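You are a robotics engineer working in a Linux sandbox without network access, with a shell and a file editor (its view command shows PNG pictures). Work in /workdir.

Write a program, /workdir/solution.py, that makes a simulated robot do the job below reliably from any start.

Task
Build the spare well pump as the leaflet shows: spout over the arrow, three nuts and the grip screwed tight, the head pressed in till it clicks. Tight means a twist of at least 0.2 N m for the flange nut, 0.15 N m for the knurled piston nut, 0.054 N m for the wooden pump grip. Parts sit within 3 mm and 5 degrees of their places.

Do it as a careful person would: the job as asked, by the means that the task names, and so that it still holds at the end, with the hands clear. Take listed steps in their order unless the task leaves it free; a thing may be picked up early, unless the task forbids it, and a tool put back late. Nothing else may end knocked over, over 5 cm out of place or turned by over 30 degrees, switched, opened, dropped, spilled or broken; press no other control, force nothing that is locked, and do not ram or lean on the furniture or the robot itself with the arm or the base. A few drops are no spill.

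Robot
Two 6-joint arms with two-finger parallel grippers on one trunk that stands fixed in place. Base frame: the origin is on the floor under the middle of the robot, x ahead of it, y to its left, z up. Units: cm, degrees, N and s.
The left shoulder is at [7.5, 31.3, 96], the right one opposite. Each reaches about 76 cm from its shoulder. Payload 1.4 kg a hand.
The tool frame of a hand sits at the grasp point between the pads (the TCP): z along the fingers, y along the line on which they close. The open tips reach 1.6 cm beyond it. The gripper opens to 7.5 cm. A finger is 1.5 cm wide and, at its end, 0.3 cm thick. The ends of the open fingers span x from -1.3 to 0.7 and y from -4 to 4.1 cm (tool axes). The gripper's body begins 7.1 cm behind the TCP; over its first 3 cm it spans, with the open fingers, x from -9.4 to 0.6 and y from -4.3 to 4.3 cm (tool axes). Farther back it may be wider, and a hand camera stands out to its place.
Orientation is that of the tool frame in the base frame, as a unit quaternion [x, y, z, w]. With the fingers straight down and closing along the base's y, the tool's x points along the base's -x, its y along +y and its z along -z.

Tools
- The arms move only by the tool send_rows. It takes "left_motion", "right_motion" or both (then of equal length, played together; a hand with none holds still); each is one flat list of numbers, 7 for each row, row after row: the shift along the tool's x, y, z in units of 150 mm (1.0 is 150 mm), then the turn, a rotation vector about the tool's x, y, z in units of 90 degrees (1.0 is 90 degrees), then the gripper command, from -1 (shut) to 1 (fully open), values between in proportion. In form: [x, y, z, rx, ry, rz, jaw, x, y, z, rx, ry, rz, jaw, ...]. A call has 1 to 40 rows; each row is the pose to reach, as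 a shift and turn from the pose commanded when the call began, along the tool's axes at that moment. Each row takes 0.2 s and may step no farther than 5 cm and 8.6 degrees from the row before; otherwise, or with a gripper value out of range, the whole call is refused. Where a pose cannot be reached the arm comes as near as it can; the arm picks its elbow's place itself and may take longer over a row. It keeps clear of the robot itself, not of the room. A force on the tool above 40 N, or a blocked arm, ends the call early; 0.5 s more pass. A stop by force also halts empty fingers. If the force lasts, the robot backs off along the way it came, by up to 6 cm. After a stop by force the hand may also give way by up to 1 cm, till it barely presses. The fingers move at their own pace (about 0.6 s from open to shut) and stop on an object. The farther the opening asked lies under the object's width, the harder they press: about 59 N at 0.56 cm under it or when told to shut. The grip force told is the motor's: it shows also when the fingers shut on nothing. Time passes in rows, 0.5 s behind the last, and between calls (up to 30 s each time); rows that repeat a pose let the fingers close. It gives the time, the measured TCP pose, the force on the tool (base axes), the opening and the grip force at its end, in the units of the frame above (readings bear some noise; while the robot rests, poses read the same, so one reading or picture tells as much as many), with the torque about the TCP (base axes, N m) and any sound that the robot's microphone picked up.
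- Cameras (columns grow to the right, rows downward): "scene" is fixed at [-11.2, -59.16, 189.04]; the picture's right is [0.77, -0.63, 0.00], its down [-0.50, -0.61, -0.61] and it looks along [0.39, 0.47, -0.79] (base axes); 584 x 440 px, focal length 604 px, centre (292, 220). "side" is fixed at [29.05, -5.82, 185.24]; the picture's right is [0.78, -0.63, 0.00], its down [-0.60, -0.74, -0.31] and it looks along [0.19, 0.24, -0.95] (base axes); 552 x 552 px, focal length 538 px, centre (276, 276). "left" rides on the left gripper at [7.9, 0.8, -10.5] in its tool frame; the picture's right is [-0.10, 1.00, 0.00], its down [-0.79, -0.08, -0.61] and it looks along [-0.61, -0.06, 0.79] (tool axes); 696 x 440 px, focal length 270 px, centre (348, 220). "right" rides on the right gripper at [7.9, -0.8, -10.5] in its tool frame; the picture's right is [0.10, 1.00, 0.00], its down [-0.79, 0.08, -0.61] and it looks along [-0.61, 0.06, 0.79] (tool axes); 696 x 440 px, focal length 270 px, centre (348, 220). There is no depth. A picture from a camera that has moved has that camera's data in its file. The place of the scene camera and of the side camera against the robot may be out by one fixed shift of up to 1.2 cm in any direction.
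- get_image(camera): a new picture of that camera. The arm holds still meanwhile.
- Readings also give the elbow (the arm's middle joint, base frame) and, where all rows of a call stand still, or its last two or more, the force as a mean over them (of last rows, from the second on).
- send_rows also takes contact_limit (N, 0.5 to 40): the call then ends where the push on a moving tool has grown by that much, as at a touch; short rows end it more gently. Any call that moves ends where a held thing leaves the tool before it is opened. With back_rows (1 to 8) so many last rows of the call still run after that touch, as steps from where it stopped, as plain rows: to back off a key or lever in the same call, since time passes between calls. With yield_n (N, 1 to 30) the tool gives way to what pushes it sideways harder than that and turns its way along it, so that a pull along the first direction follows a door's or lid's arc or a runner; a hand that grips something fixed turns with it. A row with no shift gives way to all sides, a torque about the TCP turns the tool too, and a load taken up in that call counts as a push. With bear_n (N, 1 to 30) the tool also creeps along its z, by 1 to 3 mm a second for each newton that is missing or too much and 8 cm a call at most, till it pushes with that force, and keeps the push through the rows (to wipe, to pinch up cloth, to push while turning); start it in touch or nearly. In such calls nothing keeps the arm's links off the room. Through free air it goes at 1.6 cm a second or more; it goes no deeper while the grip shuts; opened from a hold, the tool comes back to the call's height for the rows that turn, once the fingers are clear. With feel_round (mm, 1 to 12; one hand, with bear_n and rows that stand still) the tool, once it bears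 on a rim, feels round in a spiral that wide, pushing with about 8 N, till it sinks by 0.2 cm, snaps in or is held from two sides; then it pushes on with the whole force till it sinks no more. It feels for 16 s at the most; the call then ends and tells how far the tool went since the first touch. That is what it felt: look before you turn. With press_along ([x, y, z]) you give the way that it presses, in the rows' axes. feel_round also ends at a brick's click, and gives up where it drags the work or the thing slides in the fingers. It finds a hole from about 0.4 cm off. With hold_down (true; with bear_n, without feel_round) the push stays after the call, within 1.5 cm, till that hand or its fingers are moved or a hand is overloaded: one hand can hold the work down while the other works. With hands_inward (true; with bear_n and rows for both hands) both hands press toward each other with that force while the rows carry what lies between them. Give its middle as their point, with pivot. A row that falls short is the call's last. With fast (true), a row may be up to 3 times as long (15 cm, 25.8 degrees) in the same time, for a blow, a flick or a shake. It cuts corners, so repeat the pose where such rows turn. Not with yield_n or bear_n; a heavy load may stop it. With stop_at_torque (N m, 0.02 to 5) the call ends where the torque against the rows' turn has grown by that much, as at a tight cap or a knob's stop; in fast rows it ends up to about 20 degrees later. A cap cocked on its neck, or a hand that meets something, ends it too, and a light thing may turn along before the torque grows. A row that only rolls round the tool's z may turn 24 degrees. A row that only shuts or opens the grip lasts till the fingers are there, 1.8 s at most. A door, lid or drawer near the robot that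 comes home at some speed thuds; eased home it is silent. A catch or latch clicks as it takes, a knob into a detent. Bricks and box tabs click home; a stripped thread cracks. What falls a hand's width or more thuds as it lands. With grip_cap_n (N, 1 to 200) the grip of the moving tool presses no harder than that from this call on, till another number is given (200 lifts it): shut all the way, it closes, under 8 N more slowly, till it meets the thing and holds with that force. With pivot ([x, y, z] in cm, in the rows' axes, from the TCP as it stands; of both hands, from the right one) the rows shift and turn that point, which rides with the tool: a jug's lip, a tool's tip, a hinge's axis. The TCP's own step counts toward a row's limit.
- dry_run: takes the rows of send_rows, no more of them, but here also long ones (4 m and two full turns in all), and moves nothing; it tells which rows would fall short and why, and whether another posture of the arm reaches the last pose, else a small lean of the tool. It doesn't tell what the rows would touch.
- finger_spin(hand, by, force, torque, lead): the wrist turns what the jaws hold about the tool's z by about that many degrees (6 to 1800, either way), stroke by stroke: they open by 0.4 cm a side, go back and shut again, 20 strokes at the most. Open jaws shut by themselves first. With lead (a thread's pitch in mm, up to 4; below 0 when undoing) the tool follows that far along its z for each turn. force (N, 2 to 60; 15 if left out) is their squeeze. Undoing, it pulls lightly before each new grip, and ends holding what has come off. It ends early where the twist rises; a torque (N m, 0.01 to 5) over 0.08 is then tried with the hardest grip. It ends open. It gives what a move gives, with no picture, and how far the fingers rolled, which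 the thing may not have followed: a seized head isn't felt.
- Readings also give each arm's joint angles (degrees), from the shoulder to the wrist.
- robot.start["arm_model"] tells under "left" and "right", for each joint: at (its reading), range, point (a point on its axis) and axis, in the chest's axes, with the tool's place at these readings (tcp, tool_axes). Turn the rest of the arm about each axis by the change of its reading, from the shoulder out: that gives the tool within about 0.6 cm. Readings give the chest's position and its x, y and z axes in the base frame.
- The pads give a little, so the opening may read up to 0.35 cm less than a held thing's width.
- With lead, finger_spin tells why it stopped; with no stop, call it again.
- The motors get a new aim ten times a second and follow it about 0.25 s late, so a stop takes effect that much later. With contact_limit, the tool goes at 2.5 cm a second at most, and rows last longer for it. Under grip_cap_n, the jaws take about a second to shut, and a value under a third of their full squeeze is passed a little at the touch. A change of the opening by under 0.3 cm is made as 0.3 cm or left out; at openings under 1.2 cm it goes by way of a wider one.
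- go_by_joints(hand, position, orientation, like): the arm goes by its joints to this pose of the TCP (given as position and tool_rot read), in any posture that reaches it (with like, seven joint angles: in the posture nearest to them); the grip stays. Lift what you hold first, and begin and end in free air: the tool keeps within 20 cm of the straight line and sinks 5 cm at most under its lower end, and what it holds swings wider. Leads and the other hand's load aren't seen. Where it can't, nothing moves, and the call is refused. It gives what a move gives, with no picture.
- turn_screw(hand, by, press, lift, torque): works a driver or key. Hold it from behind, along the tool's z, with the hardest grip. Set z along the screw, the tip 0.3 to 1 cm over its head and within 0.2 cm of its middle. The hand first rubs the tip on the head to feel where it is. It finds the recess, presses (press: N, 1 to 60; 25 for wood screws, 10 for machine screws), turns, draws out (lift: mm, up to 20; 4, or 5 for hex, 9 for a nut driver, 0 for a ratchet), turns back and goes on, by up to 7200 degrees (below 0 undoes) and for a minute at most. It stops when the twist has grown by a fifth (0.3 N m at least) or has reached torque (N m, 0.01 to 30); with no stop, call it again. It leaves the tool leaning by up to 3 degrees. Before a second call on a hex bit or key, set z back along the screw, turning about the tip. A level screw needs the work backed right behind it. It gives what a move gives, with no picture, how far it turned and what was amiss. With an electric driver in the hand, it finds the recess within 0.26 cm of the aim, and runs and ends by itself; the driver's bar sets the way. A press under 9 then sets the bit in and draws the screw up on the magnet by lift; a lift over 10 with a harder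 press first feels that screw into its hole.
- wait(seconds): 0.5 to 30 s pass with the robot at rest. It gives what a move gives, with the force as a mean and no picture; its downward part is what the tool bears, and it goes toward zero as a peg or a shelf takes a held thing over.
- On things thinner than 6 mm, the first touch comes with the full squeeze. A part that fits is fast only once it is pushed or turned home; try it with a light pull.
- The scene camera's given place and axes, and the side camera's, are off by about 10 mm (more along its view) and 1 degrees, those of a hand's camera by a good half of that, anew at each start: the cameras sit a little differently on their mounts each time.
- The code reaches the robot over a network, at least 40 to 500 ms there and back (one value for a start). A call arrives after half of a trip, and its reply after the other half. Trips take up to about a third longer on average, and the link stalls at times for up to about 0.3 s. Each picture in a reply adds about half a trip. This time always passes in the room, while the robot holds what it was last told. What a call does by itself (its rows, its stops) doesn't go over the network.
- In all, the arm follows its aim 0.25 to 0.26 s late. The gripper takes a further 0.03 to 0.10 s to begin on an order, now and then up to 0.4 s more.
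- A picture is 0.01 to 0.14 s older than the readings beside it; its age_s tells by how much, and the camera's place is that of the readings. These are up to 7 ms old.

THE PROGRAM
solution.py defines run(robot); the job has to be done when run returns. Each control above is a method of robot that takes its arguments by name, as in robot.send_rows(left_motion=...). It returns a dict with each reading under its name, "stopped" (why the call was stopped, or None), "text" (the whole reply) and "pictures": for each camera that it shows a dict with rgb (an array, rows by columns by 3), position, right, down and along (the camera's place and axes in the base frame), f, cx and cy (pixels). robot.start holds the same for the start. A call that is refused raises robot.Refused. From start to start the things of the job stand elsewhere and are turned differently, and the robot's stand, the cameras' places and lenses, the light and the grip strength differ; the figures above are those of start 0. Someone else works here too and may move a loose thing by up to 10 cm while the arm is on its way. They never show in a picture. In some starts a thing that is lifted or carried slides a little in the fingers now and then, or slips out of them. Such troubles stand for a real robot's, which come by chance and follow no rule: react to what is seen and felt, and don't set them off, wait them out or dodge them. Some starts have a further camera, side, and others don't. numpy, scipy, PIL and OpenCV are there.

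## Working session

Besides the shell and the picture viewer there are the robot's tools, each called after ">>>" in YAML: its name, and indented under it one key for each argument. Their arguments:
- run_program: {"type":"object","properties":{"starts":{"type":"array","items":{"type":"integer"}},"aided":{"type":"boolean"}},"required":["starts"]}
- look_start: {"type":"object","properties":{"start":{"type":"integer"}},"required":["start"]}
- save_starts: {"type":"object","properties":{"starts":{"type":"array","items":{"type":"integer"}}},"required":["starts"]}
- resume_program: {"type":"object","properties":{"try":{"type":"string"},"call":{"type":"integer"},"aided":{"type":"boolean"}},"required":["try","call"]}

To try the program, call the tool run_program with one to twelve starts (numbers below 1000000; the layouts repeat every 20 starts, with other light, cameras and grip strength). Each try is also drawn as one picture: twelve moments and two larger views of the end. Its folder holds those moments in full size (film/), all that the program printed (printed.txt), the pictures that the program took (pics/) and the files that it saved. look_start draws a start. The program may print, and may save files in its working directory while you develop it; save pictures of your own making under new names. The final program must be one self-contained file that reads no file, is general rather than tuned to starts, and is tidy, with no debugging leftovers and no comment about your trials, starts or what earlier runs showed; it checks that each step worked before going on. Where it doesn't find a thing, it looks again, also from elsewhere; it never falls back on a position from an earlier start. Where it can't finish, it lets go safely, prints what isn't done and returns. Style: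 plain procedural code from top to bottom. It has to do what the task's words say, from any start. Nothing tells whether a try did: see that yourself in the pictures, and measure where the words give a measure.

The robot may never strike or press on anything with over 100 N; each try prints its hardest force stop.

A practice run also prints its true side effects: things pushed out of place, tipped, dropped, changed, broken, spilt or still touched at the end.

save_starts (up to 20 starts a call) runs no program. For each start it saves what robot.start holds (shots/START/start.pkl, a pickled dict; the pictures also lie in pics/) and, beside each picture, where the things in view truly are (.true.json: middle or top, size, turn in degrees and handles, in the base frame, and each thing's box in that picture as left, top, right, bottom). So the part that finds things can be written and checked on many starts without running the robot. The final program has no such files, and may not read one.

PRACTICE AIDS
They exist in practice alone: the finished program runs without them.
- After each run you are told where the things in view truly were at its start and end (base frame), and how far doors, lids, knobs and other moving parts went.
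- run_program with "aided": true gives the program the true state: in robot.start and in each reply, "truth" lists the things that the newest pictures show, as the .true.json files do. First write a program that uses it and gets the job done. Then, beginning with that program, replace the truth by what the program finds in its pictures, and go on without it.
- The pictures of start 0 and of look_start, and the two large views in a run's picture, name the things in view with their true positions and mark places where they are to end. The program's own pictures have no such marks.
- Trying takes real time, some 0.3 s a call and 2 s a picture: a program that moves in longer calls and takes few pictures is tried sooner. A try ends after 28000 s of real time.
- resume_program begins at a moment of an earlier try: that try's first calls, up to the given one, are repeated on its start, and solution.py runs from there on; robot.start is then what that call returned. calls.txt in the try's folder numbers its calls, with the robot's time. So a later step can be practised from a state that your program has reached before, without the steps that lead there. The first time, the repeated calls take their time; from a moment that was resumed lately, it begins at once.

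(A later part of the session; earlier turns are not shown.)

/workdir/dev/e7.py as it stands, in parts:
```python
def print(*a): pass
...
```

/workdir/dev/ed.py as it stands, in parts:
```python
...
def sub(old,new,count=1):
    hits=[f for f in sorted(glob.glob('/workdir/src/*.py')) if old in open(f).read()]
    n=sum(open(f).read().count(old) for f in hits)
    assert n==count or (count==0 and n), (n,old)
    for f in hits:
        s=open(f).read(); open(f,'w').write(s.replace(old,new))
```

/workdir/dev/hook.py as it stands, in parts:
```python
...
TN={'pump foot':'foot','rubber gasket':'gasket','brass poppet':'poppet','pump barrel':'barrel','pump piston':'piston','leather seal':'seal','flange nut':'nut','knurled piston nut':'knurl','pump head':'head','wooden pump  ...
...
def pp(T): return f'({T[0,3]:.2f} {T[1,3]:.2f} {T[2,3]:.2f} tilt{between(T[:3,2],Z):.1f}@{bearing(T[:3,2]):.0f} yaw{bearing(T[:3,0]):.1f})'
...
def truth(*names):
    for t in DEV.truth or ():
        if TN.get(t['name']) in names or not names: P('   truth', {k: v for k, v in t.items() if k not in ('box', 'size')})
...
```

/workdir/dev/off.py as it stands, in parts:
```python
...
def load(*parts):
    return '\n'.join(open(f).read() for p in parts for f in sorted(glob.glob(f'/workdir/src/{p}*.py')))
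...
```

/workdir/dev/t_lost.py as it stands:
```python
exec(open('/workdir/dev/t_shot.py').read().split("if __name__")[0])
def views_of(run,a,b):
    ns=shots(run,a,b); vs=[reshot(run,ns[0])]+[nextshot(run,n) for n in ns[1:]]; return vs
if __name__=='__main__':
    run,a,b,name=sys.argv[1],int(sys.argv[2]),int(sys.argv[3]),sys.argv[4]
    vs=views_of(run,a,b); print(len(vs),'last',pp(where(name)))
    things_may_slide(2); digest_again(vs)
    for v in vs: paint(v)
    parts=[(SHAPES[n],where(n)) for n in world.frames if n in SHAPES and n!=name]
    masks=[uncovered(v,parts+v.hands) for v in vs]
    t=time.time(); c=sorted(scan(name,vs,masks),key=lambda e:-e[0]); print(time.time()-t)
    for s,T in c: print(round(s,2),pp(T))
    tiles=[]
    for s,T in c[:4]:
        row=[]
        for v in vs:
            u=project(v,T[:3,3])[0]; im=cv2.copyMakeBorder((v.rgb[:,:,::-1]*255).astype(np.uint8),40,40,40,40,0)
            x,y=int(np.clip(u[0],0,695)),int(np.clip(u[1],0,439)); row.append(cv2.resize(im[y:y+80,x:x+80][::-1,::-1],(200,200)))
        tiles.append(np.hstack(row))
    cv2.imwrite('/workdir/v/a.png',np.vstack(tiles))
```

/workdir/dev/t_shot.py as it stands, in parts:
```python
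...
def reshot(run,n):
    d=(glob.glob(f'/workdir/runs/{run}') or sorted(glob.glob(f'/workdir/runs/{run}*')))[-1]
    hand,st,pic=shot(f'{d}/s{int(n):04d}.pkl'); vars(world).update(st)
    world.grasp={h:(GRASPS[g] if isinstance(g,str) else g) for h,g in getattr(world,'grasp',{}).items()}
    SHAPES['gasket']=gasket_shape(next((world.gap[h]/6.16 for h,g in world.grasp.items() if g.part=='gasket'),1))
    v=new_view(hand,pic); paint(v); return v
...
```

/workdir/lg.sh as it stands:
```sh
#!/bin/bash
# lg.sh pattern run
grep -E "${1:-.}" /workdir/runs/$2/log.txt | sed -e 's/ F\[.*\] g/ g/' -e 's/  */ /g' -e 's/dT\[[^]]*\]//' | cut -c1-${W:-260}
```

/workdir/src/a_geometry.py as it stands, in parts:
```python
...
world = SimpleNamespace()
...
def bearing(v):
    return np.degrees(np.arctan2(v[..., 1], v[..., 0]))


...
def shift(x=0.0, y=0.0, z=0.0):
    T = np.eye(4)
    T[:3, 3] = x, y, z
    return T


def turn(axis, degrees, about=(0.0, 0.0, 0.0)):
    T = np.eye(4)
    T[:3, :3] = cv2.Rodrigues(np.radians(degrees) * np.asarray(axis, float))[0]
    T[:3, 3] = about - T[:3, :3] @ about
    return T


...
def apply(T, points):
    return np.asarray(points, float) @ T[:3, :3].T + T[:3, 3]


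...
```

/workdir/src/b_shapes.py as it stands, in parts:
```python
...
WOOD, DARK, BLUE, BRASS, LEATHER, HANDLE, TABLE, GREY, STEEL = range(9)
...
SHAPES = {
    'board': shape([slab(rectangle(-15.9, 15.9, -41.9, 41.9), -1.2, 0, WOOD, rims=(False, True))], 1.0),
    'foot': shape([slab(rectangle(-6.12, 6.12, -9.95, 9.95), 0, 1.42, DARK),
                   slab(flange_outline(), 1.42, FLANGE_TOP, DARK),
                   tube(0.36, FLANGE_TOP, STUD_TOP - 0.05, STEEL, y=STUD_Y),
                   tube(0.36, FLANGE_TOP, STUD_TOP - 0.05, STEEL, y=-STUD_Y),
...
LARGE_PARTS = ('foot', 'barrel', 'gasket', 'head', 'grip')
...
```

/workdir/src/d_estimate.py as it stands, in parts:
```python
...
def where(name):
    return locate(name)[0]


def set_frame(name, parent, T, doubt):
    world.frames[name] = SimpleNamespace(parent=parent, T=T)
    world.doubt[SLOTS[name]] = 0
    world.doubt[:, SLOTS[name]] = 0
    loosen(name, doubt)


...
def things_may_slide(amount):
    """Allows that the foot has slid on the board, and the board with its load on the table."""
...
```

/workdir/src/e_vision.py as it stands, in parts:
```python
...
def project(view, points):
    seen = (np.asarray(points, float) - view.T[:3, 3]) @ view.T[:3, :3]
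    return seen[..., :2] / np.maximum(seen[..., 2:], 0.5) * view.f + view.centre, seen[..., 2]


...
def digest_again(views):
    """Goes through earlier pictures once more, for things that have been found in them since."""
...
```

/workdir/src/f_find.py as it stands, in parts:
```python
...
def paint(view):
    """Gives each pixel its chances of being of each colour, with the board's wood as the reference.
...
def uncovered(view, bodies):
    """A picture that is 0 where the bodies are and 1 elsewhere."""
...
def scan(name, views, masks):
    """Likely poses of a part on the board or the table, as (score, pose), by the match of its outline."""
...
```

```bash
cd /workdir; ls runs | tail -60 | tr '\n' ' '; grep -l -i "slipped\|left the tool" runs/*/printed.txt runs/*/log.txt 2>/dev/null; W=220 ./lg.sh "." 058_start102 | sed -n '/^#10[5-9]/,/^#118/p' | head -40
```

```text
030_start1 031_start1 032_start1 033_start1 034_start1 035_start1 036_start1 037_start1 038_start1 039_start1 040_start1 041_start1 042_start1 043_start1 044_start1 045_start1 046_start1 047_start0 047_start13 047_start2 047_start6 048_start1 048_start13 048_start15 048_start9 049_start1 049_start13 049_start15 049_start9 050_start1 051_start1 051_start13 051_start15 051_start9 052_start0 052_start19 052_start2 052_start6 053_start0 053_start15 053_start19 053_start2 054_start100 054_start103 054_start106 054_start119 055_start100 056_start119 057_start104 057_start107 057_start108 057_start110 058_start102 058_start109 058_start112 058_start116 059_start11 059_start12 059_start18 059_start6 runs/049_start13/printed.txt
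runs/051_start1/printed.txt
runs/053_start15/printed.txt
runs/057_start104/printed.txt
runs/058_start102/printed.txt
runs/058_start109/printed.txt
runs/058_start116/printed.txt
runs/018_start1/log.txt
runs/023_start1/log.txt
runs/032_start1/log.txt
runs/048_start1/log.txt
runs/048_start15/log.txt
runs/049_start1/log.txt
runs/049_start13/log.txt
runs/049_start15/log.txt
runs/052_start6/log.txt
runs/053_start0/log.txt
runs/053_start15/log.txt
runs/057_start104/log.txt
runs/058_start102/log.txt
runs/058_start109/log.txt
runs/058_start116/log.txt
#105 t148 l n2 (44.14 20.96 74.92 h45.0 p49.2 r-0.4) lag[0.08 0.06 0.07] [ 0.2 -0.1 -0. ] g4.4/0.1 {'grip_cap_n': 200} 
#106 t149 l n2 (41.99 18.84 77.43 h44.8 p49.0 r-0.4) lag[ 0.01 0. -0.1 ] [-0.1 0.1 -0.2] g4.4/0.0 
>> lay nut1 (44.56 21.39 73.20 tilt0.0@0 yaw34.6)
#107 look l  boar:610/100 barr:139/92 gask:177/73 foot:800/97 popp:203/97 nut1:229/98 left:204/100 |
>> expect nut1 229/0.98/0.50
>> reach left nut2 (52.45 3.56 75.07 h-0.2 p50.1 r-0.0)
>> park right
#108 t151 l n2 (44.03 15.38 79.61 h44.7 p49.0 r-0.3) lag[-0.08 -0.02 -0. ] [ 0.1 0. -0. ] g4.4/0.0 
#109 t153 l n6 (49.39 3.63 77.63 h0.1 p50.2 r-0.3) lag[ 0. 0.08 -0.01] [-0.3 -0.1 0.3] g4.4/0.1 
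#110 look l  head:171/94 foot:1108/88 pist:710/98 nut2:236/97 left:268/92 |
>> expect nut2 236/0.97/0.39
#111 t154 l n2 (51.27 3.58 75.98 h0.4 p50.2 r-0.1) lag[ 0.01 0.07 -0.04] [-0.1 -0.1 0.1] g4.4/0.0 
#112 look l  head:171/85 foot:965/93 pist:655/98 nut2:266/79 left:268/91 |
#113 t156 l n1 (52.35 3.45 75.12 h0.7 p50.4 r-0.2) lag[-0.08 -0.08 0.06] [-0.2 -0.3 0.1] g4.4/0.1 
#114 t158 l n3 (52.35 3.50 75.05 h0.7 p50.1 r-0.1) lag[-0.07 -0.03 -0.01] [-0.1 -0. 0.1] g2.53/30.9 {'grip_cap_n': 30} 
#115 t159 l n2 (52.29 3.50 78.38 h0.7 p50.0 r0.0) lag[-0.06 -0.01 -0.16] [ 0.1 0.1 -0.1] g2.53/30.8 
#116 look l  head:271/89 foot:1124/84 pist:463/85 nut2:236/97 left:237/94 | nut2 d[-0.01 0.04 0.03] off[-9.71 -9.03 -3.04] tilt1.1
>> expect nut2 236/0.97/0.42
>> set_down left nut2
>> park right
#117 SLIP the nut2 has slipped out of the left hand stopped in row 5 (left hand): the held thing left the tool; the commanded pose is now the measured one [] l (51.06 -2.06 77.87 h-29.9 p49.5 r-0.0) g0.0/40.2
!!!! Trouble('the nut2 has slipped out of the left hand') ['place_foot', 'move_aside', 'set_down', 'travel', 'gets_to', '<genexpr>', 'go', 'play', '<genexpr>', 'send', 'send']
>> free_hands 
#118 t164 l n2 (51.05 -2.06 77.85 h-29.9 p49.4 r-0.0) lag[-0.01 -0. -0.01] [0. 0. 0.] g1.4/0.0 {'grip_cap_n': 200} 
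```

```bash
cd /workdir; grep -n "" runs/058_start116/log.txt | sed -n '/#82[0-9] /,/#839/p' | cut -c1-220 | head -50; cat runs/058_start116/printed.txt | head -30
```

```text
1116:#820 t1204 r n2 (50.01 3.84 90.99 h40.1 p45.5 r-0.2) lag[-0.16  0.02 -0.32] [-0.1  0.6  0.1] F[1.6, 0.9, -0.6] T[-0.01, 0.02, -0.01] g7.49/0.0 {'grip_cap_n': 200}  
1117:#821 t1205 r n2 (47.85 2.08 93.70 h40.0 p45.6 r0.0) lag[ 0.03  0.08 -0.08] [ 0.2  0.  -0. ] F[2.3, 1.4, -0.3] T[-0.01, -0.02, 0.01] g7.49/0.0   
1118:#822 look l dT[-0.   -0.02  0.    0.04 -0.01 -0.04] boar:156/100 head:297/95 barr:347/74 grip:84/89 pist:100/99 left:141/88 |
1119:#823 look r dT[ 0.   -0.02 -0.    0.05  0.01 -0.11] boar:503/100 head:453/98 barr:629/88 foot:113/100 nut1:98/96 pist:147/99 righ:296/100 |
1120:>> expect head 297/0.95/0.80 453/0.98/0.75
1121:    head depth 6.94 (-0.02 -0.06 15.61 tilt0.4@-24 yaw134.1)
1122:== s11 call 823 t 1205 real 2685
1123:>>>> screw the grip on
1124:>> reach right grip (41.41 -20.46 76.27 h89.9 p45.1 r0.3)
1125:>> park left
1126:#824 t1208 l n8 (26.89 37.99 101.10 h-10.2 p20.1 r-0.3) lag[-0.07  0.06  0.12] [-0.1 -0.1 -0.1] F[-1.7, -2.0, -1.4] T[0.06, -0.02, 0.03] g7.49/0.1   
1127:#825 t1210 r n1 (46.99 -1.48 94.32 h39.3 p45.3 r0.2) lag[-0.03 -0.04 -0.09] [-0.   0.4  0.1] F[2.3, 1.2, -0.2] T[-0.03, 0.03, -0.06] g4.02/0.1   
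1128:#826 t1212 r n8 (41.38 -23.41 79.15 h89.7 p45.2 r0.5) lag[-0.03 -0.1   0.05] [ 0.   0.1 -0.1] F[-2.8, 1.3, 0.7] T[0.0, 0.03, -0.01] g4.02/0.0   
1129:#827 look r dT[-0.01 -0.06  0.    0.13 -0.1   0.07] boar:454/99 barr:142/86 foot:389/85 grip:203/100 nut2:83/90 righ:194/98 |
1130:>> expect grip 203/1.00/0.57
1131:#828 t1214 r n2 (41.41 -21.34 77.42 h90.2 p45.1 r0.0) lag[0.06 0.03 0.11] [ 0.1 -0.4  0.1] F[-0.9, -0.6, 0.1] T[0.01, -0.03, 0.03] g4.02/0.1   
1132:#829 look r dT[-0.04 -0.01 -0.    0.01 -0.07  0.02] boar:446/100 barr:130/82 foot:395/87 grip:260/98 nut2:77/96 righ:177/100 |
1133:#830 t1215 r n1 (41.44 -20.36 76.42 h90.2 p44.9 r0.4) lag[ 0.1  -0.05  0.16] [-0.1 -0.   0.1] F[-2.4, 0.1, 1.7] T[0.0, -0.02, -0.01] g4.02/0.0   
1134:#831 t1216 r n1 (41.38 -20.27 76.35 h90.4 p44.9 r0.3) lag[0.05 0.03 0.15] [-0.2 -0.1  0.3] F[0.2, 1.0, 0.9] T[0.0, 0.03, 0.02] g4.02/0.2   
1135:#832 t1217 r n3 (41.40 -20.26 76.33 h90.3 p45.0 r0.2) lag[0.07 0.03 0.13] [-0.1 -0.1  0.2] F[-0.3, -0.5, 1.5] T[0.01, 0.02, -0.01] g2.07/49.8 {'grip_cap_n': 200}  
1136:#833 t1218 r n2 (41.28 -20.25 79.69 h90.3 p45.0 r0.4) lag[-0.07 -0.   -0.07] [-0.1  0.2  0. ] F[3.0, -0.5, -1.5] T[0.02, -0.01, 0.04] g2.22/0.2   
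1137:#834 look r dT[-0.58 -0.01  0.   -0.05 -1.55  0.21] boar:431/100 barr:164/83 foot:567/77 nut2:93/96 righ:114/18/t28! grip:294/37/t36! | grip d[0.   0.49 0.41] off[ -9.3  -24.14 -18.81] tilt1.6
1138:>> expect grip 294/0.37/0.36
1139:!!!! Trouble('the grip is not where it should be') ['screw_on_grip', 'bring_in', 'fetch', 'pick', 'expect']
1140:>> free_hands 
1141:>> set_down right grip
1142:>> park left
1143:#835 SLIP the grip has slipped out of the right hand stopped in row 1 (right hand): the held thing left the tool; the commanded pose is now the measured one [] r (41.38 -19.82 79.87 h90.2 p46.9 r0.6) g0.0/38.5
1144:>> free_hands 
1145:#836 t1223 r n2 (41.37 -19.78 79.91 h90.2 p47.0 r0.6) lag[0.01 0.04 0.05] [ 0.2 -0.   0. ] F[0.7, 0.3, 0.3] T[0.03, 0.0, -0.01] g1.4/0.1 {'grip_cap_n': 200}  
1146:#837 t1224 r n3 (41.30 -22.75 82.41 h90.4 p46.9 r1.0) lag[-0.07  0.02 -0.16] [0.1 0.3 0.1] F[0.2, 0.5, -0.7] T[0.0, 0.0, -0.02] g1.4/0.0   
1147:>> park left
1148:>> park right
1149:#838 t1227 r n11 (26.88 -38.28 100.74 h10.3 p19.5 r-0.8) lag[ 0.    0.09 -0.12] [ 0.2 -0.3  0.4] F[-0.8, 0.1, -2.1] T[-0.01, -0.07, 0.04] g1.4/0.1   
1150:#839 t1230 l n8 (29.89 10.03 105.99 h-0.5 p18.0 r-0.2) lag[-0.09  0.02 -0.  ] [-0.2 -0.  -0.5] F[-1.6, 1.4, -2.0] T[0.01, -0.01, -0.01] g0.0/38.4   
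While trying to tighten the flange nuts: the nut2 does not run down its thread.
While trying to screw the grip on: the grip is not where it should be.
While trying to screw the grip on: the grip has slipped out of the right hand.
While trying to screw the grip on: the grip is not where it should be.
dev: stop after Trouble('the grip is not where it should be')
t 1317 calls 899 real 2883
```

```bash
cd /workdir; cp -r src v/src_old_10; cd dev; PYTHONPATH=.:$PYTHONPATH python - <<'E'
from ed import sub
sub("(DARK, -0.02, 0.08, -1.30, 0.053, 0.096, 0.45, -0.63, 0.14),","(DARK, 0.01, 0.08, -1.30, 0.070, 0.096, 0.45, -0.63, 0.4),")
sub('''         'head': (BLUE, (0, 0, 0.8), 2.1), 'grip': (HANDLE, (0, 0, 2.77), 1.0)}
''','''         'head': (BLUE, (0, 0, 0.8), 2.1), 'grip': (HANDLE, (0, 0, 2.77), 1.0)}
# The tilts at which a part may come to rest when it has fallen.
TOPPLED = {'gasket': (0,), 'poppet': (68, 125), 'nut1': (45, 90, 180), 'nut2': (45, 90, 180), 'piston': (96,),
           'seal': (90, 180), 'knurl': (90, 180), 'head': (90, 148, 180), 'grip': (86,)}
''')
sub('''def rests(name):
    """The ways a part may lie on a level top: the turn of each, and the height of its origin over the top."""
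    headings = 24 if name in ('foot', 'gasket', 'barrel', 'grip') else 1
    ways = [(turn(Z, 360 * i / headings), 0.8 if name == 'gasket' else 0.0) for i in range(headings)]
    if name == 'knurl':
        ways += [(turn(Z, heading) @ turn(Y, 90), 1.2) for heading in range(0, 180, 20)]
    if name == 'piston':
        ways += [(turn(Z, heading) @ turn(Y, 96), 2.05) for heading in range(0, 360, 6)]
    if name == 'seal':
        ways += [(turn(Z, bearing(where('board')[:3, 0]) + heading) @ turn(Y, 28), 1.0) for heading in range(0, 360, 90)]
    return ways
''','''def grounded(name, T):
    """A pose of a part, raised so far that its lowest point is at the height 0."""
    return shift(z=-min(apply(T, solid.corners)[:, 2].min() for solid in SHAPES[name].solids)) @ T


def rests(name, step):
    """The ways a part may lie on a level top at the height 0, with headings at every step."""
    tilts = [np.eye(4)]
    if name in world.frames or name in ('piston', 'knurl'):
        tilts += [turn(Y, tilt) for tilt in TOPPLED.get(name, ())] + [turn(X, 28)] * (name == 'grip')
    tilts = [grounded(name, T) for T in tilts]
    if name == 'gasket':
        tilts[0] = shift(z=0.8)
    ways = [turn(Z, heading) @ T for T in tilts for heading in range(0, 360, 6 if name == 'piston' else step)
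            if heading == 0 or abs(T[2, 2]) < 0.99 or name in ('foot', 'gasket', 'barrel', 'grip')]
    if name == 'seal':
        ways += [turn(Z, bearing(where('board')[:3, 0]) + heading) @ shift(z=1) @ turn(Y, 28) for heading in range(0, 360, 90)]
    return ways
''')
sub('''    if name != 'seal':
        return np.ones(len(spots), bool)
    if way[2, 2] > 0.99:
''','''    if name != 'seal' or abs(way[2, 2]) < 0.5:
        return np.ones(len(spots), bool)
    if abs(way[2, 2]) > 0.99:
''')
sub('''    for way, lift in rests(name):
        heights.setdefault(round(lift + apply(way, core)[2], 1), []).append(way @ shift(*-np.array(core)))
''','''    for way in rests(name, 15 if name in LARGE_PARTS else 24):
        heights.setdefault(round(apply(way, core)[2], 1), []).append(shift(*-apply(way, core)) @ way)
''')
E
cat ed.py; cat > t_top.py <<'E'
exec(open('/workdir/dev/t_lost.py').read().split("if __name__=='__main__':\n    run,a,b,name")[0])
import re
def load_run(s):
    run=f'059_start{s}'; d=f'/workdir/runs/{run}'
    a=pickle.load(open(d+'/ck_dropped.pkl','rb'))['calls']; b=pickle.load(open(d+'/ck_looked.pkl','rb'))['calls']
    txt=open(d+'/printed.txt').read()
    drops={m[0]:np.array([float(x) for x in m[1].split()]) for m in re.findall(r'dropped (\w+) \d+ [\d.]+ \[(.*?)\]',txt)}
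    close=[(m[0],int(m[1]),np.array([float(x) for x in m[2].split()])) for m in re.findall(r'close (\w+) (\d+) \[(.*?)\]',txt)]
    TR=pickle.load(open(d+'/truth.pkl','rb'))
    return run,a,b,drops,close,TR
if __name__=='__main__':
  for s in sys.argv[1:]:
    run,a,b,drops,close,TR=load_run(s)
    vs=views_of(run,a,b); things_may_slide(2); digest_again(vs)
    for v in vs: paint(v)
    for name,spot in drops.items():
        set_frame(name,None,shift(*spot)@shift(z=4),np.ones(6))
    for name in drops:
        parts=[(SHAPES[n],where(n)) for n in world.frames if n in SHAPES and n not in drops]
        masks=[uncovered(v,parts+v.hands) for v in vs]
        t=time.time(); c=sorted(scan(name,vs,masks),key=lambda e:-e[0])
        print(s,name,f'{time.time()-t:.0f}s truth',[(t['centre'],t['tilt']) for t in TR if TN[t['name']]==name.rstrip('12')])
        for sc,T in c[:8]: print('    ',round(sc,2),apply(T,MID[name.rstrip('12')]).round(1),pp(T))
E
(OMP_NUM_THREADS=1 python t_top.py 6 12 > ../v/t1.txt 2>&1 &  OMP_NUM_THREADS=1 python t_top.py 11 18 > ../v/t2.txt 2>&1; wait); cat ../v/t1.txt ../v/t2.txt
```

```text
import glob
def sub(old,new,count=1):
    hits=[f for f in sorted(glob.glob('/workdir/src/*.py')) if old in open(f).read()]
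    n=sum(open(f).read().count(old) for f in hits)
    assert n==count or (count==0 and n), (n,old)
    for f in hits:
        s=open(f).read(); open(f,'w').write(s.replace(old,new))
6 nut1 1s truth [([45.3, 8.4, 74.3], 45), ([41.1, 5.1, 74.0], 0)]
     0.88 [44.4  8.3 74.3] (44.04 8.74 73.73 tilt45.0@-48 yaw-48.0)
     0.87 [44.3  8.3 74.3] (43.79 8.55 73.73 tilt45.0@-24 yaw-24.0)
     0.78 [44.3  8.3 74.5] (43.57 8.65 74.50 tilt90.0@-24 yaw-24.0)
     0.77 [44.3  8.2 74.3] (43.74 8.21 73.73 tilt45.0@0 yaw0.0)
     0.74 [44.4  8.4 74.3] (44.25 8.98 73.73 tilt45.0@-72 yaw-72.0)
     0.7 [44.4  8.2 74.3] (43.90 7.98 73.73 tilt45.0@24 yaw24.0)
     0.69 [44.4  8.4 74.5] (44.17 9.20 74.50 tilt90.0@-72 yaw-72.0)
     0.67 [44.4  8.1 74.3] (44.04 7.67 73.73 tilt45.0@48 yaw48.0)
6 poppet 1s truth [([44.5, 23.7, 74.7], 68)]
     0.78 [43.7 23.7 74.7] (44.89 24.56 74.06 tilt68.0@-144 yaw-144.0)
     0.77 [43.5 23.6 74.7] (44.29 24.88 74.06 tilt68.0@-120 yaw-120.0)
     0.74 [43.5 23.7 74.6] (42.57 22.72 75.58 tilt125.0@48 yaw-132.0)
     0.7 [43.6 23.7 74.7] (44.77 22.83 74.06 tilt68.0@144 yaw144.0)
     0.69 [43.7 23.7 74.6] (42.46 23.18 75.58 tilt125.0@24 yaw-156.0)
     0.66 [43.7 23.8 74.7] (43.25 22.36 74.06 tilt68.0@72 yaw72.0)
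     0.64 [43.4 23.8 74.8] (43.38 23.75 73.20 tilt0.0@0 yaw0.0)
     0.61 [43.5 23.7 74.6] (43.07 24.95 75.58 tilt125.0@-72 yaw108.0)
6 head 1s truth [([51.6, -28.5, 74.9], 148)]
     0.92 [ 50.5 -28.7  74.9] (50.33 -29.46 76.08 tilt148.0@75 yaw-105.0)
     0.89 [ 50.6 -28.7  74.9] (50.22 -29.30 76.08 tilt148.0@60 yaw-120.0)
     0.87 [ 50.7 -28.6  74.9] (50.67 -29.35 76.08 tilt148.0@90 yaw-90.0)
     0.82 [ 50.6 -28.7  74.9] (50.78 -29.46 76.08 tilt148.0@105 yaw-75.0)
     0.8 [ 50.5 -28.6  74.9] (50.02 -29.11 76.08 tilt148.0@45 yaw-135.0)
     0.71 [ 50.6 -28.7  74.9] (49.95 -29.02 76.08 tilt148.0@30 yaw-150.0)
     0.67 [ 50.9 -28.7  74.9] (51.23 -29.31 76.08 tilt148.0@120 yaw-60.0)
     0.62 [ 50.9 -28.6  74.6] (50.91 -28.59 73.20 tilt0.0@0 yaw0.0)
6 grip 1s truth [([56.7, -4.6, 74.2], 86)]
     0.72 [55.7 -4.8 74.2] (57.13 -3.50 74.11 tilt86.0@-138 yaw-138.0)
     0.72 [55.7 -4.8 74.2] (57.18 -3.56 74.11 tilt86.0@-140 yaw-139.5)
     0.72 [54.4 -5.9 74.2] (52.97 -7.15 74.11 tilt86.0@40 yaw40.5)
     0.71 [54.6 -5.9 74.2] (53.14 -7.20 74.11 tilt86.0@42 yaw42.0)
     0.7 [55.7 -4.8 74.2] (57.08 -3.45 74.11 tilt86.0@-136 yaw-136.5)
     0.7 [54.6 -5.9 74.2] (53.19 -7.25 74.11 tilt86.0@44 yaw43.5)
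     0.69 [55.7 -4.7 74.2] (57.22 -3.50 74.11 tilt86.0@-141 yaw-141.0)
     0.68 [54.5 -5.9 74.2] (53.04 -7.09 74.11 tilt86.0@39 yaw39.0)
12 nut1 1s truth [([37.9, 3.9, 74.0], 0), ([42.4, 15.2, 74.4], 90)]
     0.94 [37.9  3.8 74. ] (37.85 3.81 73.20 tilt0.0@0 yaw0.0)
     0.87 [42.4 15.1 74.5] (43.22 14.95 74.50 tilt90.0@168 yaw168.0)
     0.85 [38.   3.8 74.3] (38.52 3.70 73.73 tilt45.0@168 yaw168.0)
     0.82 [38.   3.8 74.3] (38.43 3.48 73.73 tilt45.0@144 yaw144.0)
     0.82 [37.9  3.6 74.5] (38.25 2.89 74.50 tilt90.0@120 yaw120.0)
     0.82 [37.9  3.9 74.3] (38.31 4.26 73.73 tilt45.0@-144 yaw-144.0)
     0.8 [38.   3.8 74.3] (38.52 3.93 73.73 tilt45.0@-168 yaw-168.0)
     0.78 [37.9  3.9 74.3] (38.14 4.42 73.73 tilt45.0@-120 yaw-120.0)
12 nut2 1s truth [([37.9, 3.9, 74.0], 0), ([42.4, 15.2, 74.4], 90)]
     0.94 [37.9  3.8 74. ] (37.85 3.81 73.20 tilt0.0@0 yaw0.0)
     0.87 [42.4 15.1 74.5] (43.22 14.95 74.50 tilt90.0@168 yaw168.0)
     0.85 [38.   3.8 74.3] (38.52 3.70 73.73 tilt45.0@168 yaw168.0)
     0.82 [38.   3.8 74.3] (38.43 3.48 73.73 tilt45.0@144 yaw144.0)
     0.82 [37.9  3.6 74.5] (38.25 2.89 74.50 tilt90.0@120 yaw120.0)
     0.82 [37.9  3.9 74.3] (38.31 4.26 73.73 tilt45.0@-144 yaw-144.0)
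     0.8 [38.   3.8 74.3] (38.52 3.93 73.73 tilt45.0@-168 yaw-168.0)
     0.78 [37.9  3.9 74.3] (38.14 4.42 73.73 tilt45.0@-120 yaw-120.0)
12 poppet 0s truth [([39.2, -2.3, 74.6], 68)]
     0.84 [39.2 -2.3 74.7] (38.18 -1.20 74.06 tilt68.0@-48 yaw-48.0)
     0.73 [ 39.7 -19.1  74.6] (38.50 -19.63 75.58 tilt125.0@24 yaw-156.0)
     0.72 [39.  -2.5 74.7] (39.79 -1.24 74.06 tilt68.0@-120 yaw-120.0)
     0.68 [ 39.8 -19.1  74.6] (38.96 -20.09 75.58 tilt125.0@48 yaw-132.0)
     0.67 [38.9 -2.6 74.8] (38.88 -2.61 73.20 tilt0.0@0 yaw0.0)
     0.65 [ 39.8 -19.1  74.6] (38.62 -18.61 75.58 tilt125.0@-24 yaw156.0)
     0.63 [ 39.8 -19.3  74.6] (40.47 -20.50 75.58 tilt125.0@120 yaw-60.0)
     0.61 [ 39.8 -19.2  74.6] (39.92 -20.56 75.58 tilt125.0@96 yaw-84.0)
12 knurl 0s truth [([40.0, -18.9, 74.4], 90)]
     0.92 [ 39.9 -18.9  74.4] (40.02 -20.24 74.40 tilt90.0@96 yaw96.0)
     0.9 [ 39.9 -18.9  74.4] (40.02 -17.65 74.40 tilt90.0@-96 yaw-96.0)
     0.79 [ 39.8 -19.1  74.4] (39.37 -17.82 74.40 tilt90.0@-72 yaw-72.0)
     0.74 [ 39.9 -19.1  74.4] (39.49 -20.30 74.40 tilt90.0@72 yaw72.0)
     0.74 [39.1 -2.5 74.4] (39.77 -3.62 74.40 tilt90.0@120 yaw120.0)
     0.69 [39.2 -2.5 74.4] (38.83 -1.25 74.40 tilt90.0@-72 yaw-72.0)
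     0.69 [ 40.  -19.1  74.5] (40.00 -19.06 75.80 tilt180.0@0 yaw180.0)
     0.69 [ 40.  -19.1  74.5] (40.00 -19.06 73.20 tilt0.0@0 yaw0.0)
12 grip 1s truth [([46.3, 17.4, 74.2], 86)]
     0.72 [46.4 17.3 74.2] (44.58 18.09 74.11 tilt86.0@-24 yaw-24.0)
     0.68 [46.3 17.1 74.2] (44.53 17.84 74.11 tilt86.0@-21 yaw-21.0)
     0.68 [46.4 17.3 74.2] (44.61 18.16 74.11 tilt86.0@-26 yaw-25.5)
     0.66 [47.9 16.6 74.2] (49.63 15.85 74.11 tilt86.0@156 yaw156.0)
     0.62 [47.9 16.7 74.2] (49.69 15.98 74.11 tilt86.0@159 yaw159.0)
     0.62 [46.3 17.2 74.2] (44.50 17.89 74.11 tilt86.0@-20 yaw-19.5)
     0.61 [47.9 16.6 74.2] (49.60 15.78 74.11 tilt86.0@154 yaw154.5)
     0.6 [46.4 17.3 74.2] (44.64 18.23 74.11 tilt86.0@-27 yaw-27.0)
11 poppet 0s truth [([46.8, 31.3, 74.7], 68)]
     0.87 [47.3 31.2 74.7] (48.01 32.49 74.06 tilt68.0@-120 yaw-120.0)
     0.75 [47.2 31.  74.7] (48.38 31.93 74.06 tilt68.0@-144 yaw-144.0)
     0.74 [47.3 31.1 74.6] (46.41 30.08 75.58 tilt125.0@48 yaw-132.0)
     0.71 [47.2 31.1 74.6] (45.95 30.55 75.58 tilt125.0@24 yaw-156.0)
     0.67 [47.3 31.1 74.6] (45.95 31.12 75.58 tilt125.0@0 yaw180.0)
     0.66 [47.3 31.1 74.7] (48.77 30.79 74.06 tilt68.0@168 yaw168.0)
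     0.66 [47.2 31.1 74.6] (46.80 29.79 75.58 tilt125.0@72 yaw-108.0)
     0.65 [47.2 31.  74.7] (48.65 31.33 74.06 tilt68.0@-168 yaw-168.0)
11 seal 0s truth [([46.7, -6.3, 73.9], 0)]
     0.77 [46.8 -6.5 73.9] (46.81 -6.45 74.60 tilt180.0@0 yaw180.0)
     0.76 [46.8 -6.5 73.9] (46.81 -6.45 73.20 tilt0.0@0 yaw0.0)
     0.38 [45.9 -6.3 75.3] (45.24 -6.03 75.30 tilt90.0@-24 yaw-24.0)
     0.38 [45.9 -6.8 75.3] (45.23 -7.07 75.30 tilt90.0@24 yaw24.0)
     0.37 [45.9 -6.7 75.3] (46.55 -6.52 75.30 tilt90.0@-168 yaw-168.0)
     0.37 [46.1 -7.1 75.3] (45.63 -7.66 75.30 tilt90.0@48 yaw48.0)
     0.37 [45.9 -6.8 75.3] (46.43 -6.37 75.30 tilt90.0@-144 yaw-144.0)
     0.34 [45.9 -6.1 75.3] (46.44 -6.49 75.30 tilt90.0@144 yaw144.0)
11 grip 1s truth [([62.4, -13.4, 74.2], 86)]
     0.75 [ 61.1 -12.8  74.2] (59.41 -11.75 74.11 tilt86.0@-32 yaw-31.5)
     0.74 [ 62.5 -13.6  74.2] (64.12 -14.64 74.11 tilt86.0@149 yaw148.5)
     0.74 [ 61.1 -12.7  74.2] (59.45 -11.69 74.11 tilt86.0@-33 yaw-33.0)
     0.73 [ 61.  -12.8  74.2] (59.37 -11.81 74.11 tilt86.0@-30 yaw-30.0)
     0.73 [ 62.5 -13.6  74.2] (64.08 -14.70 74.11 tilt86.0@147 yaw147.0)
     0.72 [ 62.5 -13.6  74.2] (64.16 -14.58 74.11 tilt86.0@150 yaw150.0)
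     0.67 [ 61.  -12.8  74.2] (59.34 -11.87 74.11 tilt86.0@-29 yaw-28.5)
     0.67 [ 61.1 -12.6  74.2] (59.49 -11.51 74.11 tilt86.0@-35 yaw-34.5)
18 nut1 1s truth [([43.7, -11.1, 74.0], 180), ([42.0, 6.5, 74.0], 0)]
     0.94 [ 43.  -11.6  74. ] (42.96 -11.62 74.80 tilt180.0@0 yaw180.0)
     0.74 [ 42.8 -11.9  74. ] (42.84 -11.85 73.20 tilt0.0@0 yaw0.0)
     0.68 [ 42.8 -11.9  74.5] (43.49 -11.38 74.50 tilt90.0@-144 yaw-144.0)
     0.68 [ 42.6 -12.   74.3] (42.22 -11.54 73.73 tilt45.0@-48 yaw-48.0)
     0.65 [ 42.8 -12.1  74.3] (43.29 -12.42 73.73 tilt45.0@144 yaw144.0)
     0.65 [ 42.7 -12.1  74.3] (43.00 -12.58 73.73 tilt45.0@120 yaw120.0)
     0.64 [ 42.8 -12.   74.3] (43.39 -12.09 73.73 tilt45.0@168 yaw168.0)
     0.64 [ 42.5 -12.1  74.5] (41.75 -12.41 74.50 tilt90.0@24 yaw24.0)
18 knurl 0s truth [([49.9, -31.2, 74.4], 90)]
     0.96 [ 48.8 -31.9  74.4] (49.84 -32.67 74.40 tilt90.0@144 yaw144.0)
     0.96 [ 48.8 -31.9  74.4] (47.60 -31.38 74.40 tilt90.0@-24 yaw-24.0)
     0.87 [ 48.8 -31.9  74.4] (50.06 -32.18 74.40 tilt90.0@168 yaw168.0)
     0.86 [ 48.8 -31.9  74.4] (47.92 -30.94 74.40 tilt90.0@-48 yaw-48.0)
     0.68 [ 48.9 -31.8  74.4] (47.60 -31.79 74.40 tilt90.0@0 yaw0.0)
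     0.68 [ 48.6 -32.   74.5] (48.55 -32.03 75.80 tilt180.0@0 yaw180.0)
     0.67 [ 48.9 -31.7  74.4] (49.55 -32.80 74.40 tilt90.0@120 yaw120.0)
     0.67 [ 48.6 -32.   74.5] (48.55 -32.03 73.20 tilt0.0@0 yaw0.0)
18 head 1s truth [([59.4, -35.9, 76.1], 90)]
     0.86 [ 58.2 -36.7  76.1] (59.19 -35.72 76.10 tilt90.0@-135 yaw-135.0)
     0.75 [ 58.1 -36.7  76.1] (58.79 -35.47 76.10 tilt90.0@-120 yaw-120.0)
     0.59 [ 58.1 -36.9  76.1] (59.31 -36.23 76.10 tilt90.0@-150 yaw-150.0)
     0.57 [ 58.6 -36.3  76.1] (57.58 -37.31 76.10 tilt90.0@45 yaw45.0)
     0.52 [ 57.8 -36.4  76.1] (58.14 -35.03 76.10 tilt90.0@-105 yaw-105.0)
     0.46 [ 58.4 -36.4  76.1] (57.75 -37.55 76.10 tilt90.0@60 yaw60.0)
     0.44 [ 59.7 -36.1  74.9] (59.36 -35.47 76.08 tilt148.0@-60 yaw120.0)
     0.44 [ 57.5 -36.5  76.1] (57.46 -35.11 76.10 tilt90.0@-90 yaw-90.0)
18 grip 1s truth [([51.6, 13.7, 75.3], 28)]
     0.77 [51.1 13.3 75.5] (50.19 13.50 73.75 tilt28.0@-14 yaw76.5)
     0.76 [51.1 13.3 75.5] (50.18 13.47 73.75 tilt28.0@-12 yaw78.0)
     0.75 [50.8 13.3 75.5] (49.94 13.44 73.75 tilt28.0@-10 yaw79.5)
     0.73 [51.1 13.2 75.5] (50.19 13.42 73.75 tilt28.0@-15 yaw75.0)
     0.72 [50.9 13.3 75.5] (50.05 13.40 73.75 tilt28.0@-9 yaw81.0)
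     0.68 [51.  13.3 75.5] (50.09 13.57 73.75 tilt28.0@-16 yaw73.5)
     0.62 [51.  13.4 75.5] (50.10 13.72 73.75 tilt28.0@-18 yaw72.0)
     0.57 [51.2 13.3 75.5] (50.34 13.64 73.75 tilt28.0@-20 yaw70.5)
```

```bash
cd /workdir/dev; cat > t_crop.py <<'E'
exec(open('/workdir/dev/t_top.py').read().split("if __name__=='__main__':\n  for s")[0])
tiles=[]
for s in (6,12,11,18):
    run,a,b,drops,close,TR=load_run(s)
    for n,c,p in close:
        v=reshot(run,c); u=project(v,p)[0]; r=int(5.2*v.f/project(v,p)[1]) if n=='grip' else int(3.6*v.f/project(v,p)[1])
        im=cv2.copyMakeBorder((v.rgb[:,:,::-1]**0.8*255).astype(np.uint8),200,200,200,200,0); x,y=int(u[0])+200,int(u[1])+200
        t=cv2.resize(im[y-r:y+r,x-r:x+r][::-1,::-1],(190,190),interpolation=cv2.INTER_CUBIC); cv2.putText(t,f'{s} {n} {c}',(3,14),0,0.45,(0,0,255)); tiles.append(t)
tiles+=[0*tiles[0]]*(-len(tiles)%8)
cv2.imwrite('/workdir/v/a.png',np.vstack([np.hstack(tiles[i:i+8]) for i in range(0,len(tiles),8)]))
E
python t_crop.py
```

```text
(no output)
```

View /workdir/v/a.png

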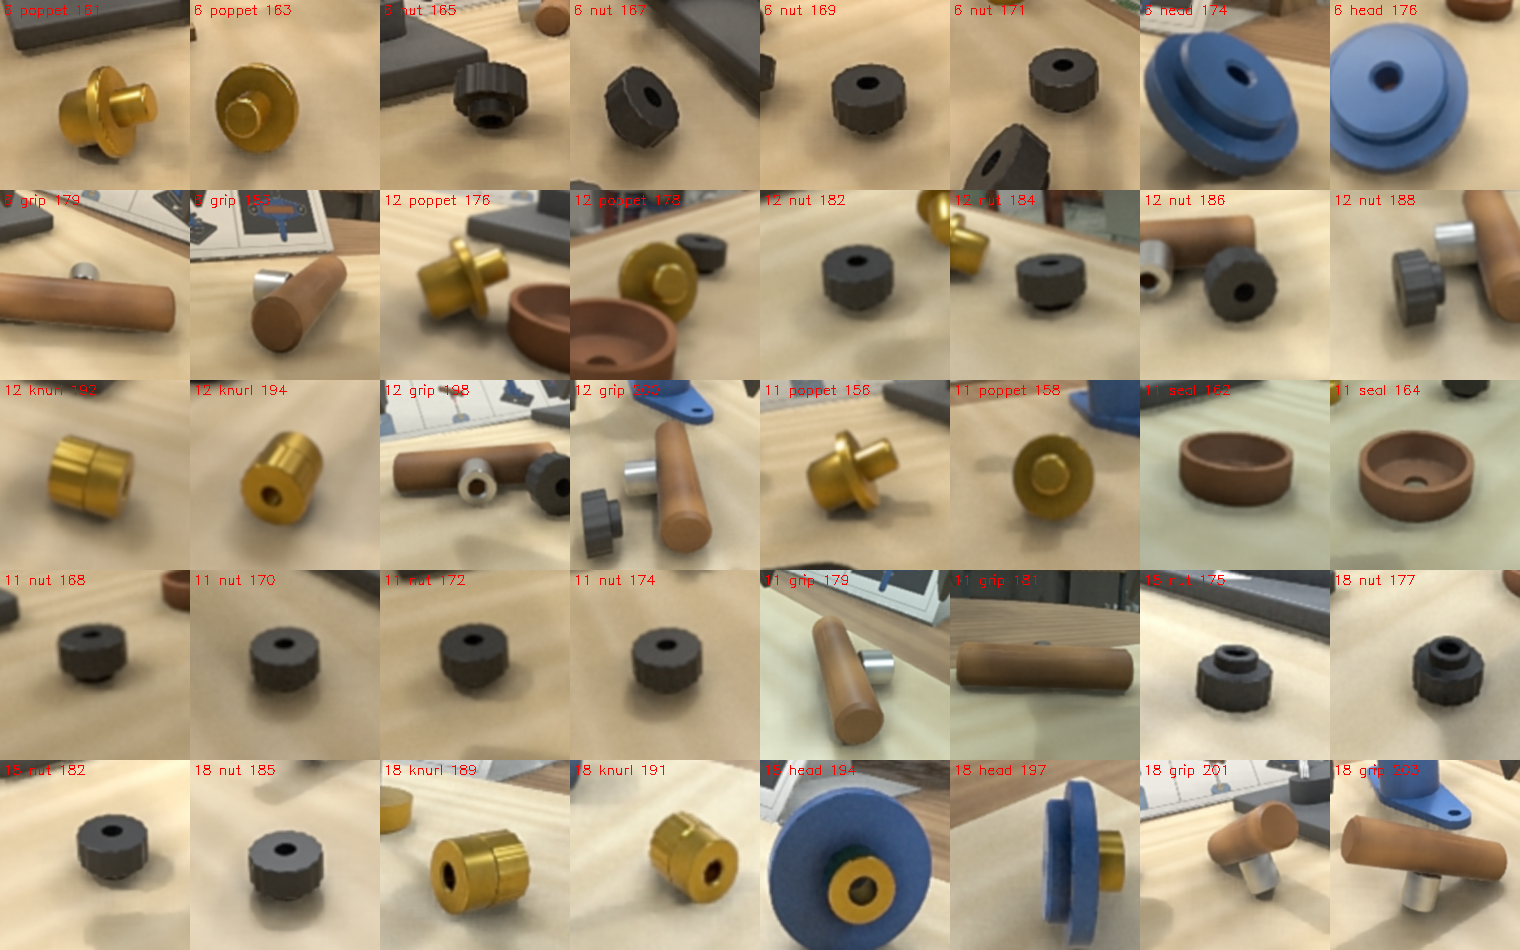

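```bash
cd /workdir; for r in 052_start2 053_start2 053_start15 058_start102 058_start109 049_start15 051_start15; do echo == $r; grep -E "reach . *.* knurl|lay knurl|enter .* knurl|set_down .* knurl|!!!!|knurl depth" runs/$r/log.txt | cut -c1-150; done; grep -A14 "enter .* knurl" runs/053_start2/log.txt | cut -c1-200 | head -30
```

```text
== 052_start2
>> lay knurl (36.84 -14.20 73.20 tilt90.0@0 yaw0.0)
!!!! Trouble('the piston is not where it should be') ['place_foot', 'move_aside', 'set_down', 'expect']
!!!! Trouble('the poppet is not where it should be') ['place_foot', 'move_aside', 'pick', 'reach', 'expect']
!!!! Trouble('the piston is not where it should be') ['place_foot', 'move_aside', 'set_down', 'expect']
== 053_start2
>> lay knurl (36.85 -14.16 73.20 tilt90.0@0 yaw0.0)
>> lay knurl (39.53 -14.03 73.27 tilt90.8@-173 yaw-36.7)
>> reach left knurl (37.20 -14.23 74.10 h-173.9 p10.0 r-0.0)
>> enter left knurl
    knurl depth 14.10 (0.03 0.03 8.42 tilt0.4@-97 yaw132.9)
    knurl depth 14.82 (0.03 -0.06 7.70 tilt0.6@-142 yaw123.8)
!!!! Stop() ['screw_on_grip', 'three_strokes', 'send', 'send']
== 053_start15
>> lay knurl (41.53 31.62 73.20 tilt90.0@0 yaw0.0)
>> lay knurl (44.12 31.56 73.21 tilt89.2@-176 yaw-148.3)
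!!!! Trouble('the gasket has slipped out of the left hand') ['lay_in', 'bring_in', 'fetch', 'pick', 'go', 'play', '<genexpr>', 'send', 'send']
>> lay knurl (44.01 31.21 73.20 tilt89.3@-178 yaw-119.2)
>> reach left knurl (42.13 31.33 74.17 h1.9 p0.0 r0.0)
>> set_down left knurl
>> lay knurl (48.98 29.33 74.41 tilt90.0@-105 yaw165.0)
>> reach left knurl (48.42 27.29 75.22 h-104.8 p0.0 r-0.0)
>> enter left knurl
    knurl depth 14.10 (0.04 0.12 8.45 tilt0.2@124 yaw131.4)
    knurl depth 14.98 (0.05 -0.14 7.55 tilt0.5@19 yaw136.3)
!!!! Stop() ['screw_on_grip', 'three_strokes', 'send', 'send']
== 058_start102
>> lay knurl (37.00 -14.22 73.20 tilt90.0@0 yaw0.0)
>> lay knurl (39.57 -14.23 73.26 tilt90.3@-174 yaw-34.1)
>> reach right knurl (37.70 -14.53 74.16 h7.4 p0.0 r-0.0)
>> set_down right knurl
>> lay knurl (44.51 -11.13 74.39 tilt90.0@-75 yaw-165.0)
!!!! Trouble('the nut2 has slipped out of the left hand') ['place_foot', 'move_aside', 'set_down', 'travel', 'gets_to', '<genexpr>', 'go', 'play', '<g
>> lay knurl (44.51 -11.00 74.40 tilt89.3@-75 yaw-26.7)
!!!! Trouble('the nut1 is not where it should be') ['put_on_nut', 'bring_in', 'fetch', 'pick', 'reach', 'expect']
>> lay knurl (44.28 -11.02 74.43 tilt89.8@-75 yaw2.8)
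!!!! Trouble('the nut2 is out of reach') ['put_on_nut', 'bring_in', 'fetch', 'move_aside']
>> lay knurl (44.30 -10.95 74.44 tilt89.9@-76 yaw10.7)
!!!! Trouble('the nut2 is out of reach') ['put_on_nut', 'bring_in', 'fetch', 'move_aside']
>> lay knurl (44.28 -10.99 74.44 tilt89.9@-75 yaw10.5)
!!!! Trouble('the nut2 is out of reach') ['put_on_nut', 'bring_in', 'fetch', 'move_aside']
>> lay knurl (44.25 -10.93 74.43 tilt89.7@-77 yaw7.8)
!!!! Trouble('the nut2 is out of reach') ['put_on_nut', 'bring_in', 'fetch', 'move_aside']
== 058_start109
>> lay knurl (28.27 -15.35 72.00 tilt0.0@0 yaw0.0)
>> reach left knurl (28.69 -15.10 74.89 h-139.2 p40.0 r-0.0)
>> set_down left knurl
>> lay knurl (46.06 -17.53 73.19 tilt0.0@0 yaw95.4)
!!!! Trouble('the piston is not where it should be') ['insert_piston', 'bring_in', 'fetch', 'move_aside', 'stand_piston', 'reach', 'expect']
>> reach right knurl (45.83 -17.03 75.96 h-53.0 p50.0 r0.0)
!!!! Trouble('the knurl has slipped out of the right hand') ['thread_on', 'bring_in', 'fetch', 'travel', 'gets_to', '<genexpr>', 'go', 'play', '<genex
>> lay knurl (47.52 -8.79 73.20 tilt0.0@0 yaw0.0)
>> reach right knurl (47.41 -9.29 76.06 h91.3 p40.0 r-0.1)
>> enter right knurl
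    knurl depth 14.10 (-0.08 0.03 8.42 tilt0.8@-40 yaw136.3)
    knurl depth 14.94 (0.16 -0.04 7.61 tilt0.3@-113 yaw138.6)
== 049_start15
>> lay knurl (41.73 31.24 73.20 tilt90.0@0 yaw0.0)
!!!! Trouble('the barrel is not where it should be') ['lay_in', 'bring_in', 'fetch', 'pick', 'reach', 'expect']
!!!! Trouble('the nut2 is not between the fingers') ['tighten_nuts', 'tighten', 'shut_on']
!!!! Trouble('the nut2 is out of reach') ['put_on_nut', 'bring_in', 'fetch', 'move_aside']
!!!! Trouble('the nut2 is out of reach') ['put_on_nut', 'bring_in', 'fetch', 'move_aside']
!!!! Trouble('the nut2 is out of reach') ['put_on_nut', 'bring_in', 'fetch', 'move_aside']
!!!! Trouble('the nut2 is out of reach') ['put_on_nut', 'bring_in', 'fetch', 'move_aside']
!!!! Trouble('the nut2 is out of reach') ['put_on_nut', 'bring_in', 'fetch', 'move_aside']
!!!! Trouble('the nut2 is out of reach') ['put_on_nut', 'bring_in', 'fetch', 'move_aside']
== 051_start15
>> lay knurl (41.72 31.34 73.20 tilt90.0@0 yaw0.0)
>> reach left knurl (43.90 31.33 74.13 h3.0 p0.0 r-0.0)
>> enter left knurl
!!!! Trouble('the knurl does not slide down the rod') ['thread_on']
>> reach left knurl (52.45 6.08 97.39 h-51.3 p54.6 r3.6)
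!!!! Trouble('the knurl is not where it should be') ['thread_on', 'bring_in', 'reach', 'expect']
>> reach left knurl (52.47 6.05 97.39 h-52.0 p54.6 r3.8)
!!!! Trouble('the knurl is not where it should be') ['thread_on', 'bring_in', 'reach', 'expect']
>> reach left knurl (52.41 6.09 97.39 h-52.2 p54.6 r3.8)
!!!! Trouble('the knurl is not where it should be') ['thread_on', 'bring_in', 'reach', 'expect']
>> reach left knurl (52.46 6.07 97.39 h-52.4 p54.6 r3.9)
!!!! Trouble('the knurl is not where it should be') ['thread_on', 'bring_in', 'reach', 'expect']
>> reach left knurl (52.44 6.11 97.39 h-52.5 p54.5 r3.9)
!!!! Trouble('the knurl is not where it should be') ['thread_on', 'bring_in', 'reach', 'expect']
>> enter left knurl
#512 t731 l n1 (50.73 5.80 100.16 h-44.7 p79.8 r0.2) lag[-0.15 -0.01 -0.41] [0.4 0.8 0.1] F[0.1, -1.0, -0.2] T[-0.02, 0.01, -0.02] g2.28/35.7   
#513 t732 l n1 (50.79 5.32 99.70 h-44.8 p79.6 r0.2) lag[-0.29  0.09 -0.43] [0.6 1.2 0.2] F[-1.7, 0.5, 0.7] T[-0.01, 0.03, 0.01] g2.28/35.7   
#514 t733 l n1 (50.96 5.22 99.78 h-44.8 p80.3 r0.3) lag[-0.21  0.01 -0.36] [0.4 0.9 0.3] F[0.0, 0.2, 0.6] T[0.07, 0.04, 0.03] g2.28/36.0   
#515 t734 l n1 (51.01 5.21 98.65 h-44.7 p80.2 r0.2) lag[-0.16  0.   -0.34] [0.3 1.  0.4] F[-0.5, 0.3, 0.2] T[0.02, 0.02, 0.01] g2.28/36.0   
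#516 t734 l n1 (51.00 5.26 98.66 h-45.1 p80.2 r0.2) lag[-0.16  0.03 -0.3 ] [0.3 1.  0.1] F[-1.8, 0.2, 0.3] T[-0.01, -0.02, 0.02] g2.28/36.0   
#517 look r dT[-0.   -0.    0.    0.03 -0.   -0.07] boar:385/96 barr:274/94 pist:129/98 knur:88/83 righ:227/100 | knurl d[-0.   -0.01 -0.02] off[-0.07  0.01  0.41] tilt0.1
#518 look l dT[ 0.   -0.01 -0.    0.01  0.   -0.05] barr:151/79 pist:330/94 knur:248/98 left:213/98 | knurl d[ 0.02 -0.03  0.02] off[-0.18 -0.08  0.43] tilt0.2
#519 t736 l n1 (51.15 5.24 98.64 h-45.0 p80.2 r0.2) lag[-0.16 -0.04 -0.3 ] [0.2 0.8 0.2] F[-1.1, 0.5, -0.4] T[-0.01, -0.03, 0.04] g2.28/36.1   
#520 t737 l n1 (51.14 5.27 98.61 h-45.2 p80.2 r0.2) lag[-0.16 -0.04 -0.3 ] [0.1 0.8 0. ] F[-0.3, 0.1, -0.3] T[0.04, 0.02, 0.02] g2.28/35.9   
#521 t738 l n1 (51.14 5.27 98.60 h-45.2 p80.2 r0.2) lag[-0.16 -0.06 -0.29] [ 0.1  0.7 -0.1] F[0.3, 0.5, -0.5] T[-0.02, -0.02, 0.04] g2.28/36.2   
#522 t738 l n1 (51.10 5.31 98.48 h-45.2 p79.8 r0.0) lag[-0.2  -0.04 -0.4 ] [ 0.2  1.1 -0.1] F[-0.5, 0.0, -0.6] T[-0.01, 0.02, -0.03] g2.28/35.9   
#523 t739 l n1 (51.14 5.27 98.58 h-45.0 p80.0 r0.1) lag[-0.17 -0.09 -0.33] [0.1 1.1 0. ] F[1.5, -0.4, -1.6] T[-0.02, 0.04, -0.05] g2.28/35.9   
#524 t740 l n1 (51.12 5.29 98.53 h-45.0 p79.9 r0.1) lag[-0.19 -0.09 -0.37] [ 0.1  1.2 -0. ] F[0.7, -0.8, 0.2] T[-0.03, 0.04, 0.0] g2.28/36.5   
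#525 look r dT[-0.    0.    0.    0.   -0.   -0.03] boar:385/96 barr:276/94 pist:123/97 knur:86/87 righ:227/100 | knurl d[-0.   -0.   -0.01] off[-0.05 -0.02  0.31] tilt0.2
```

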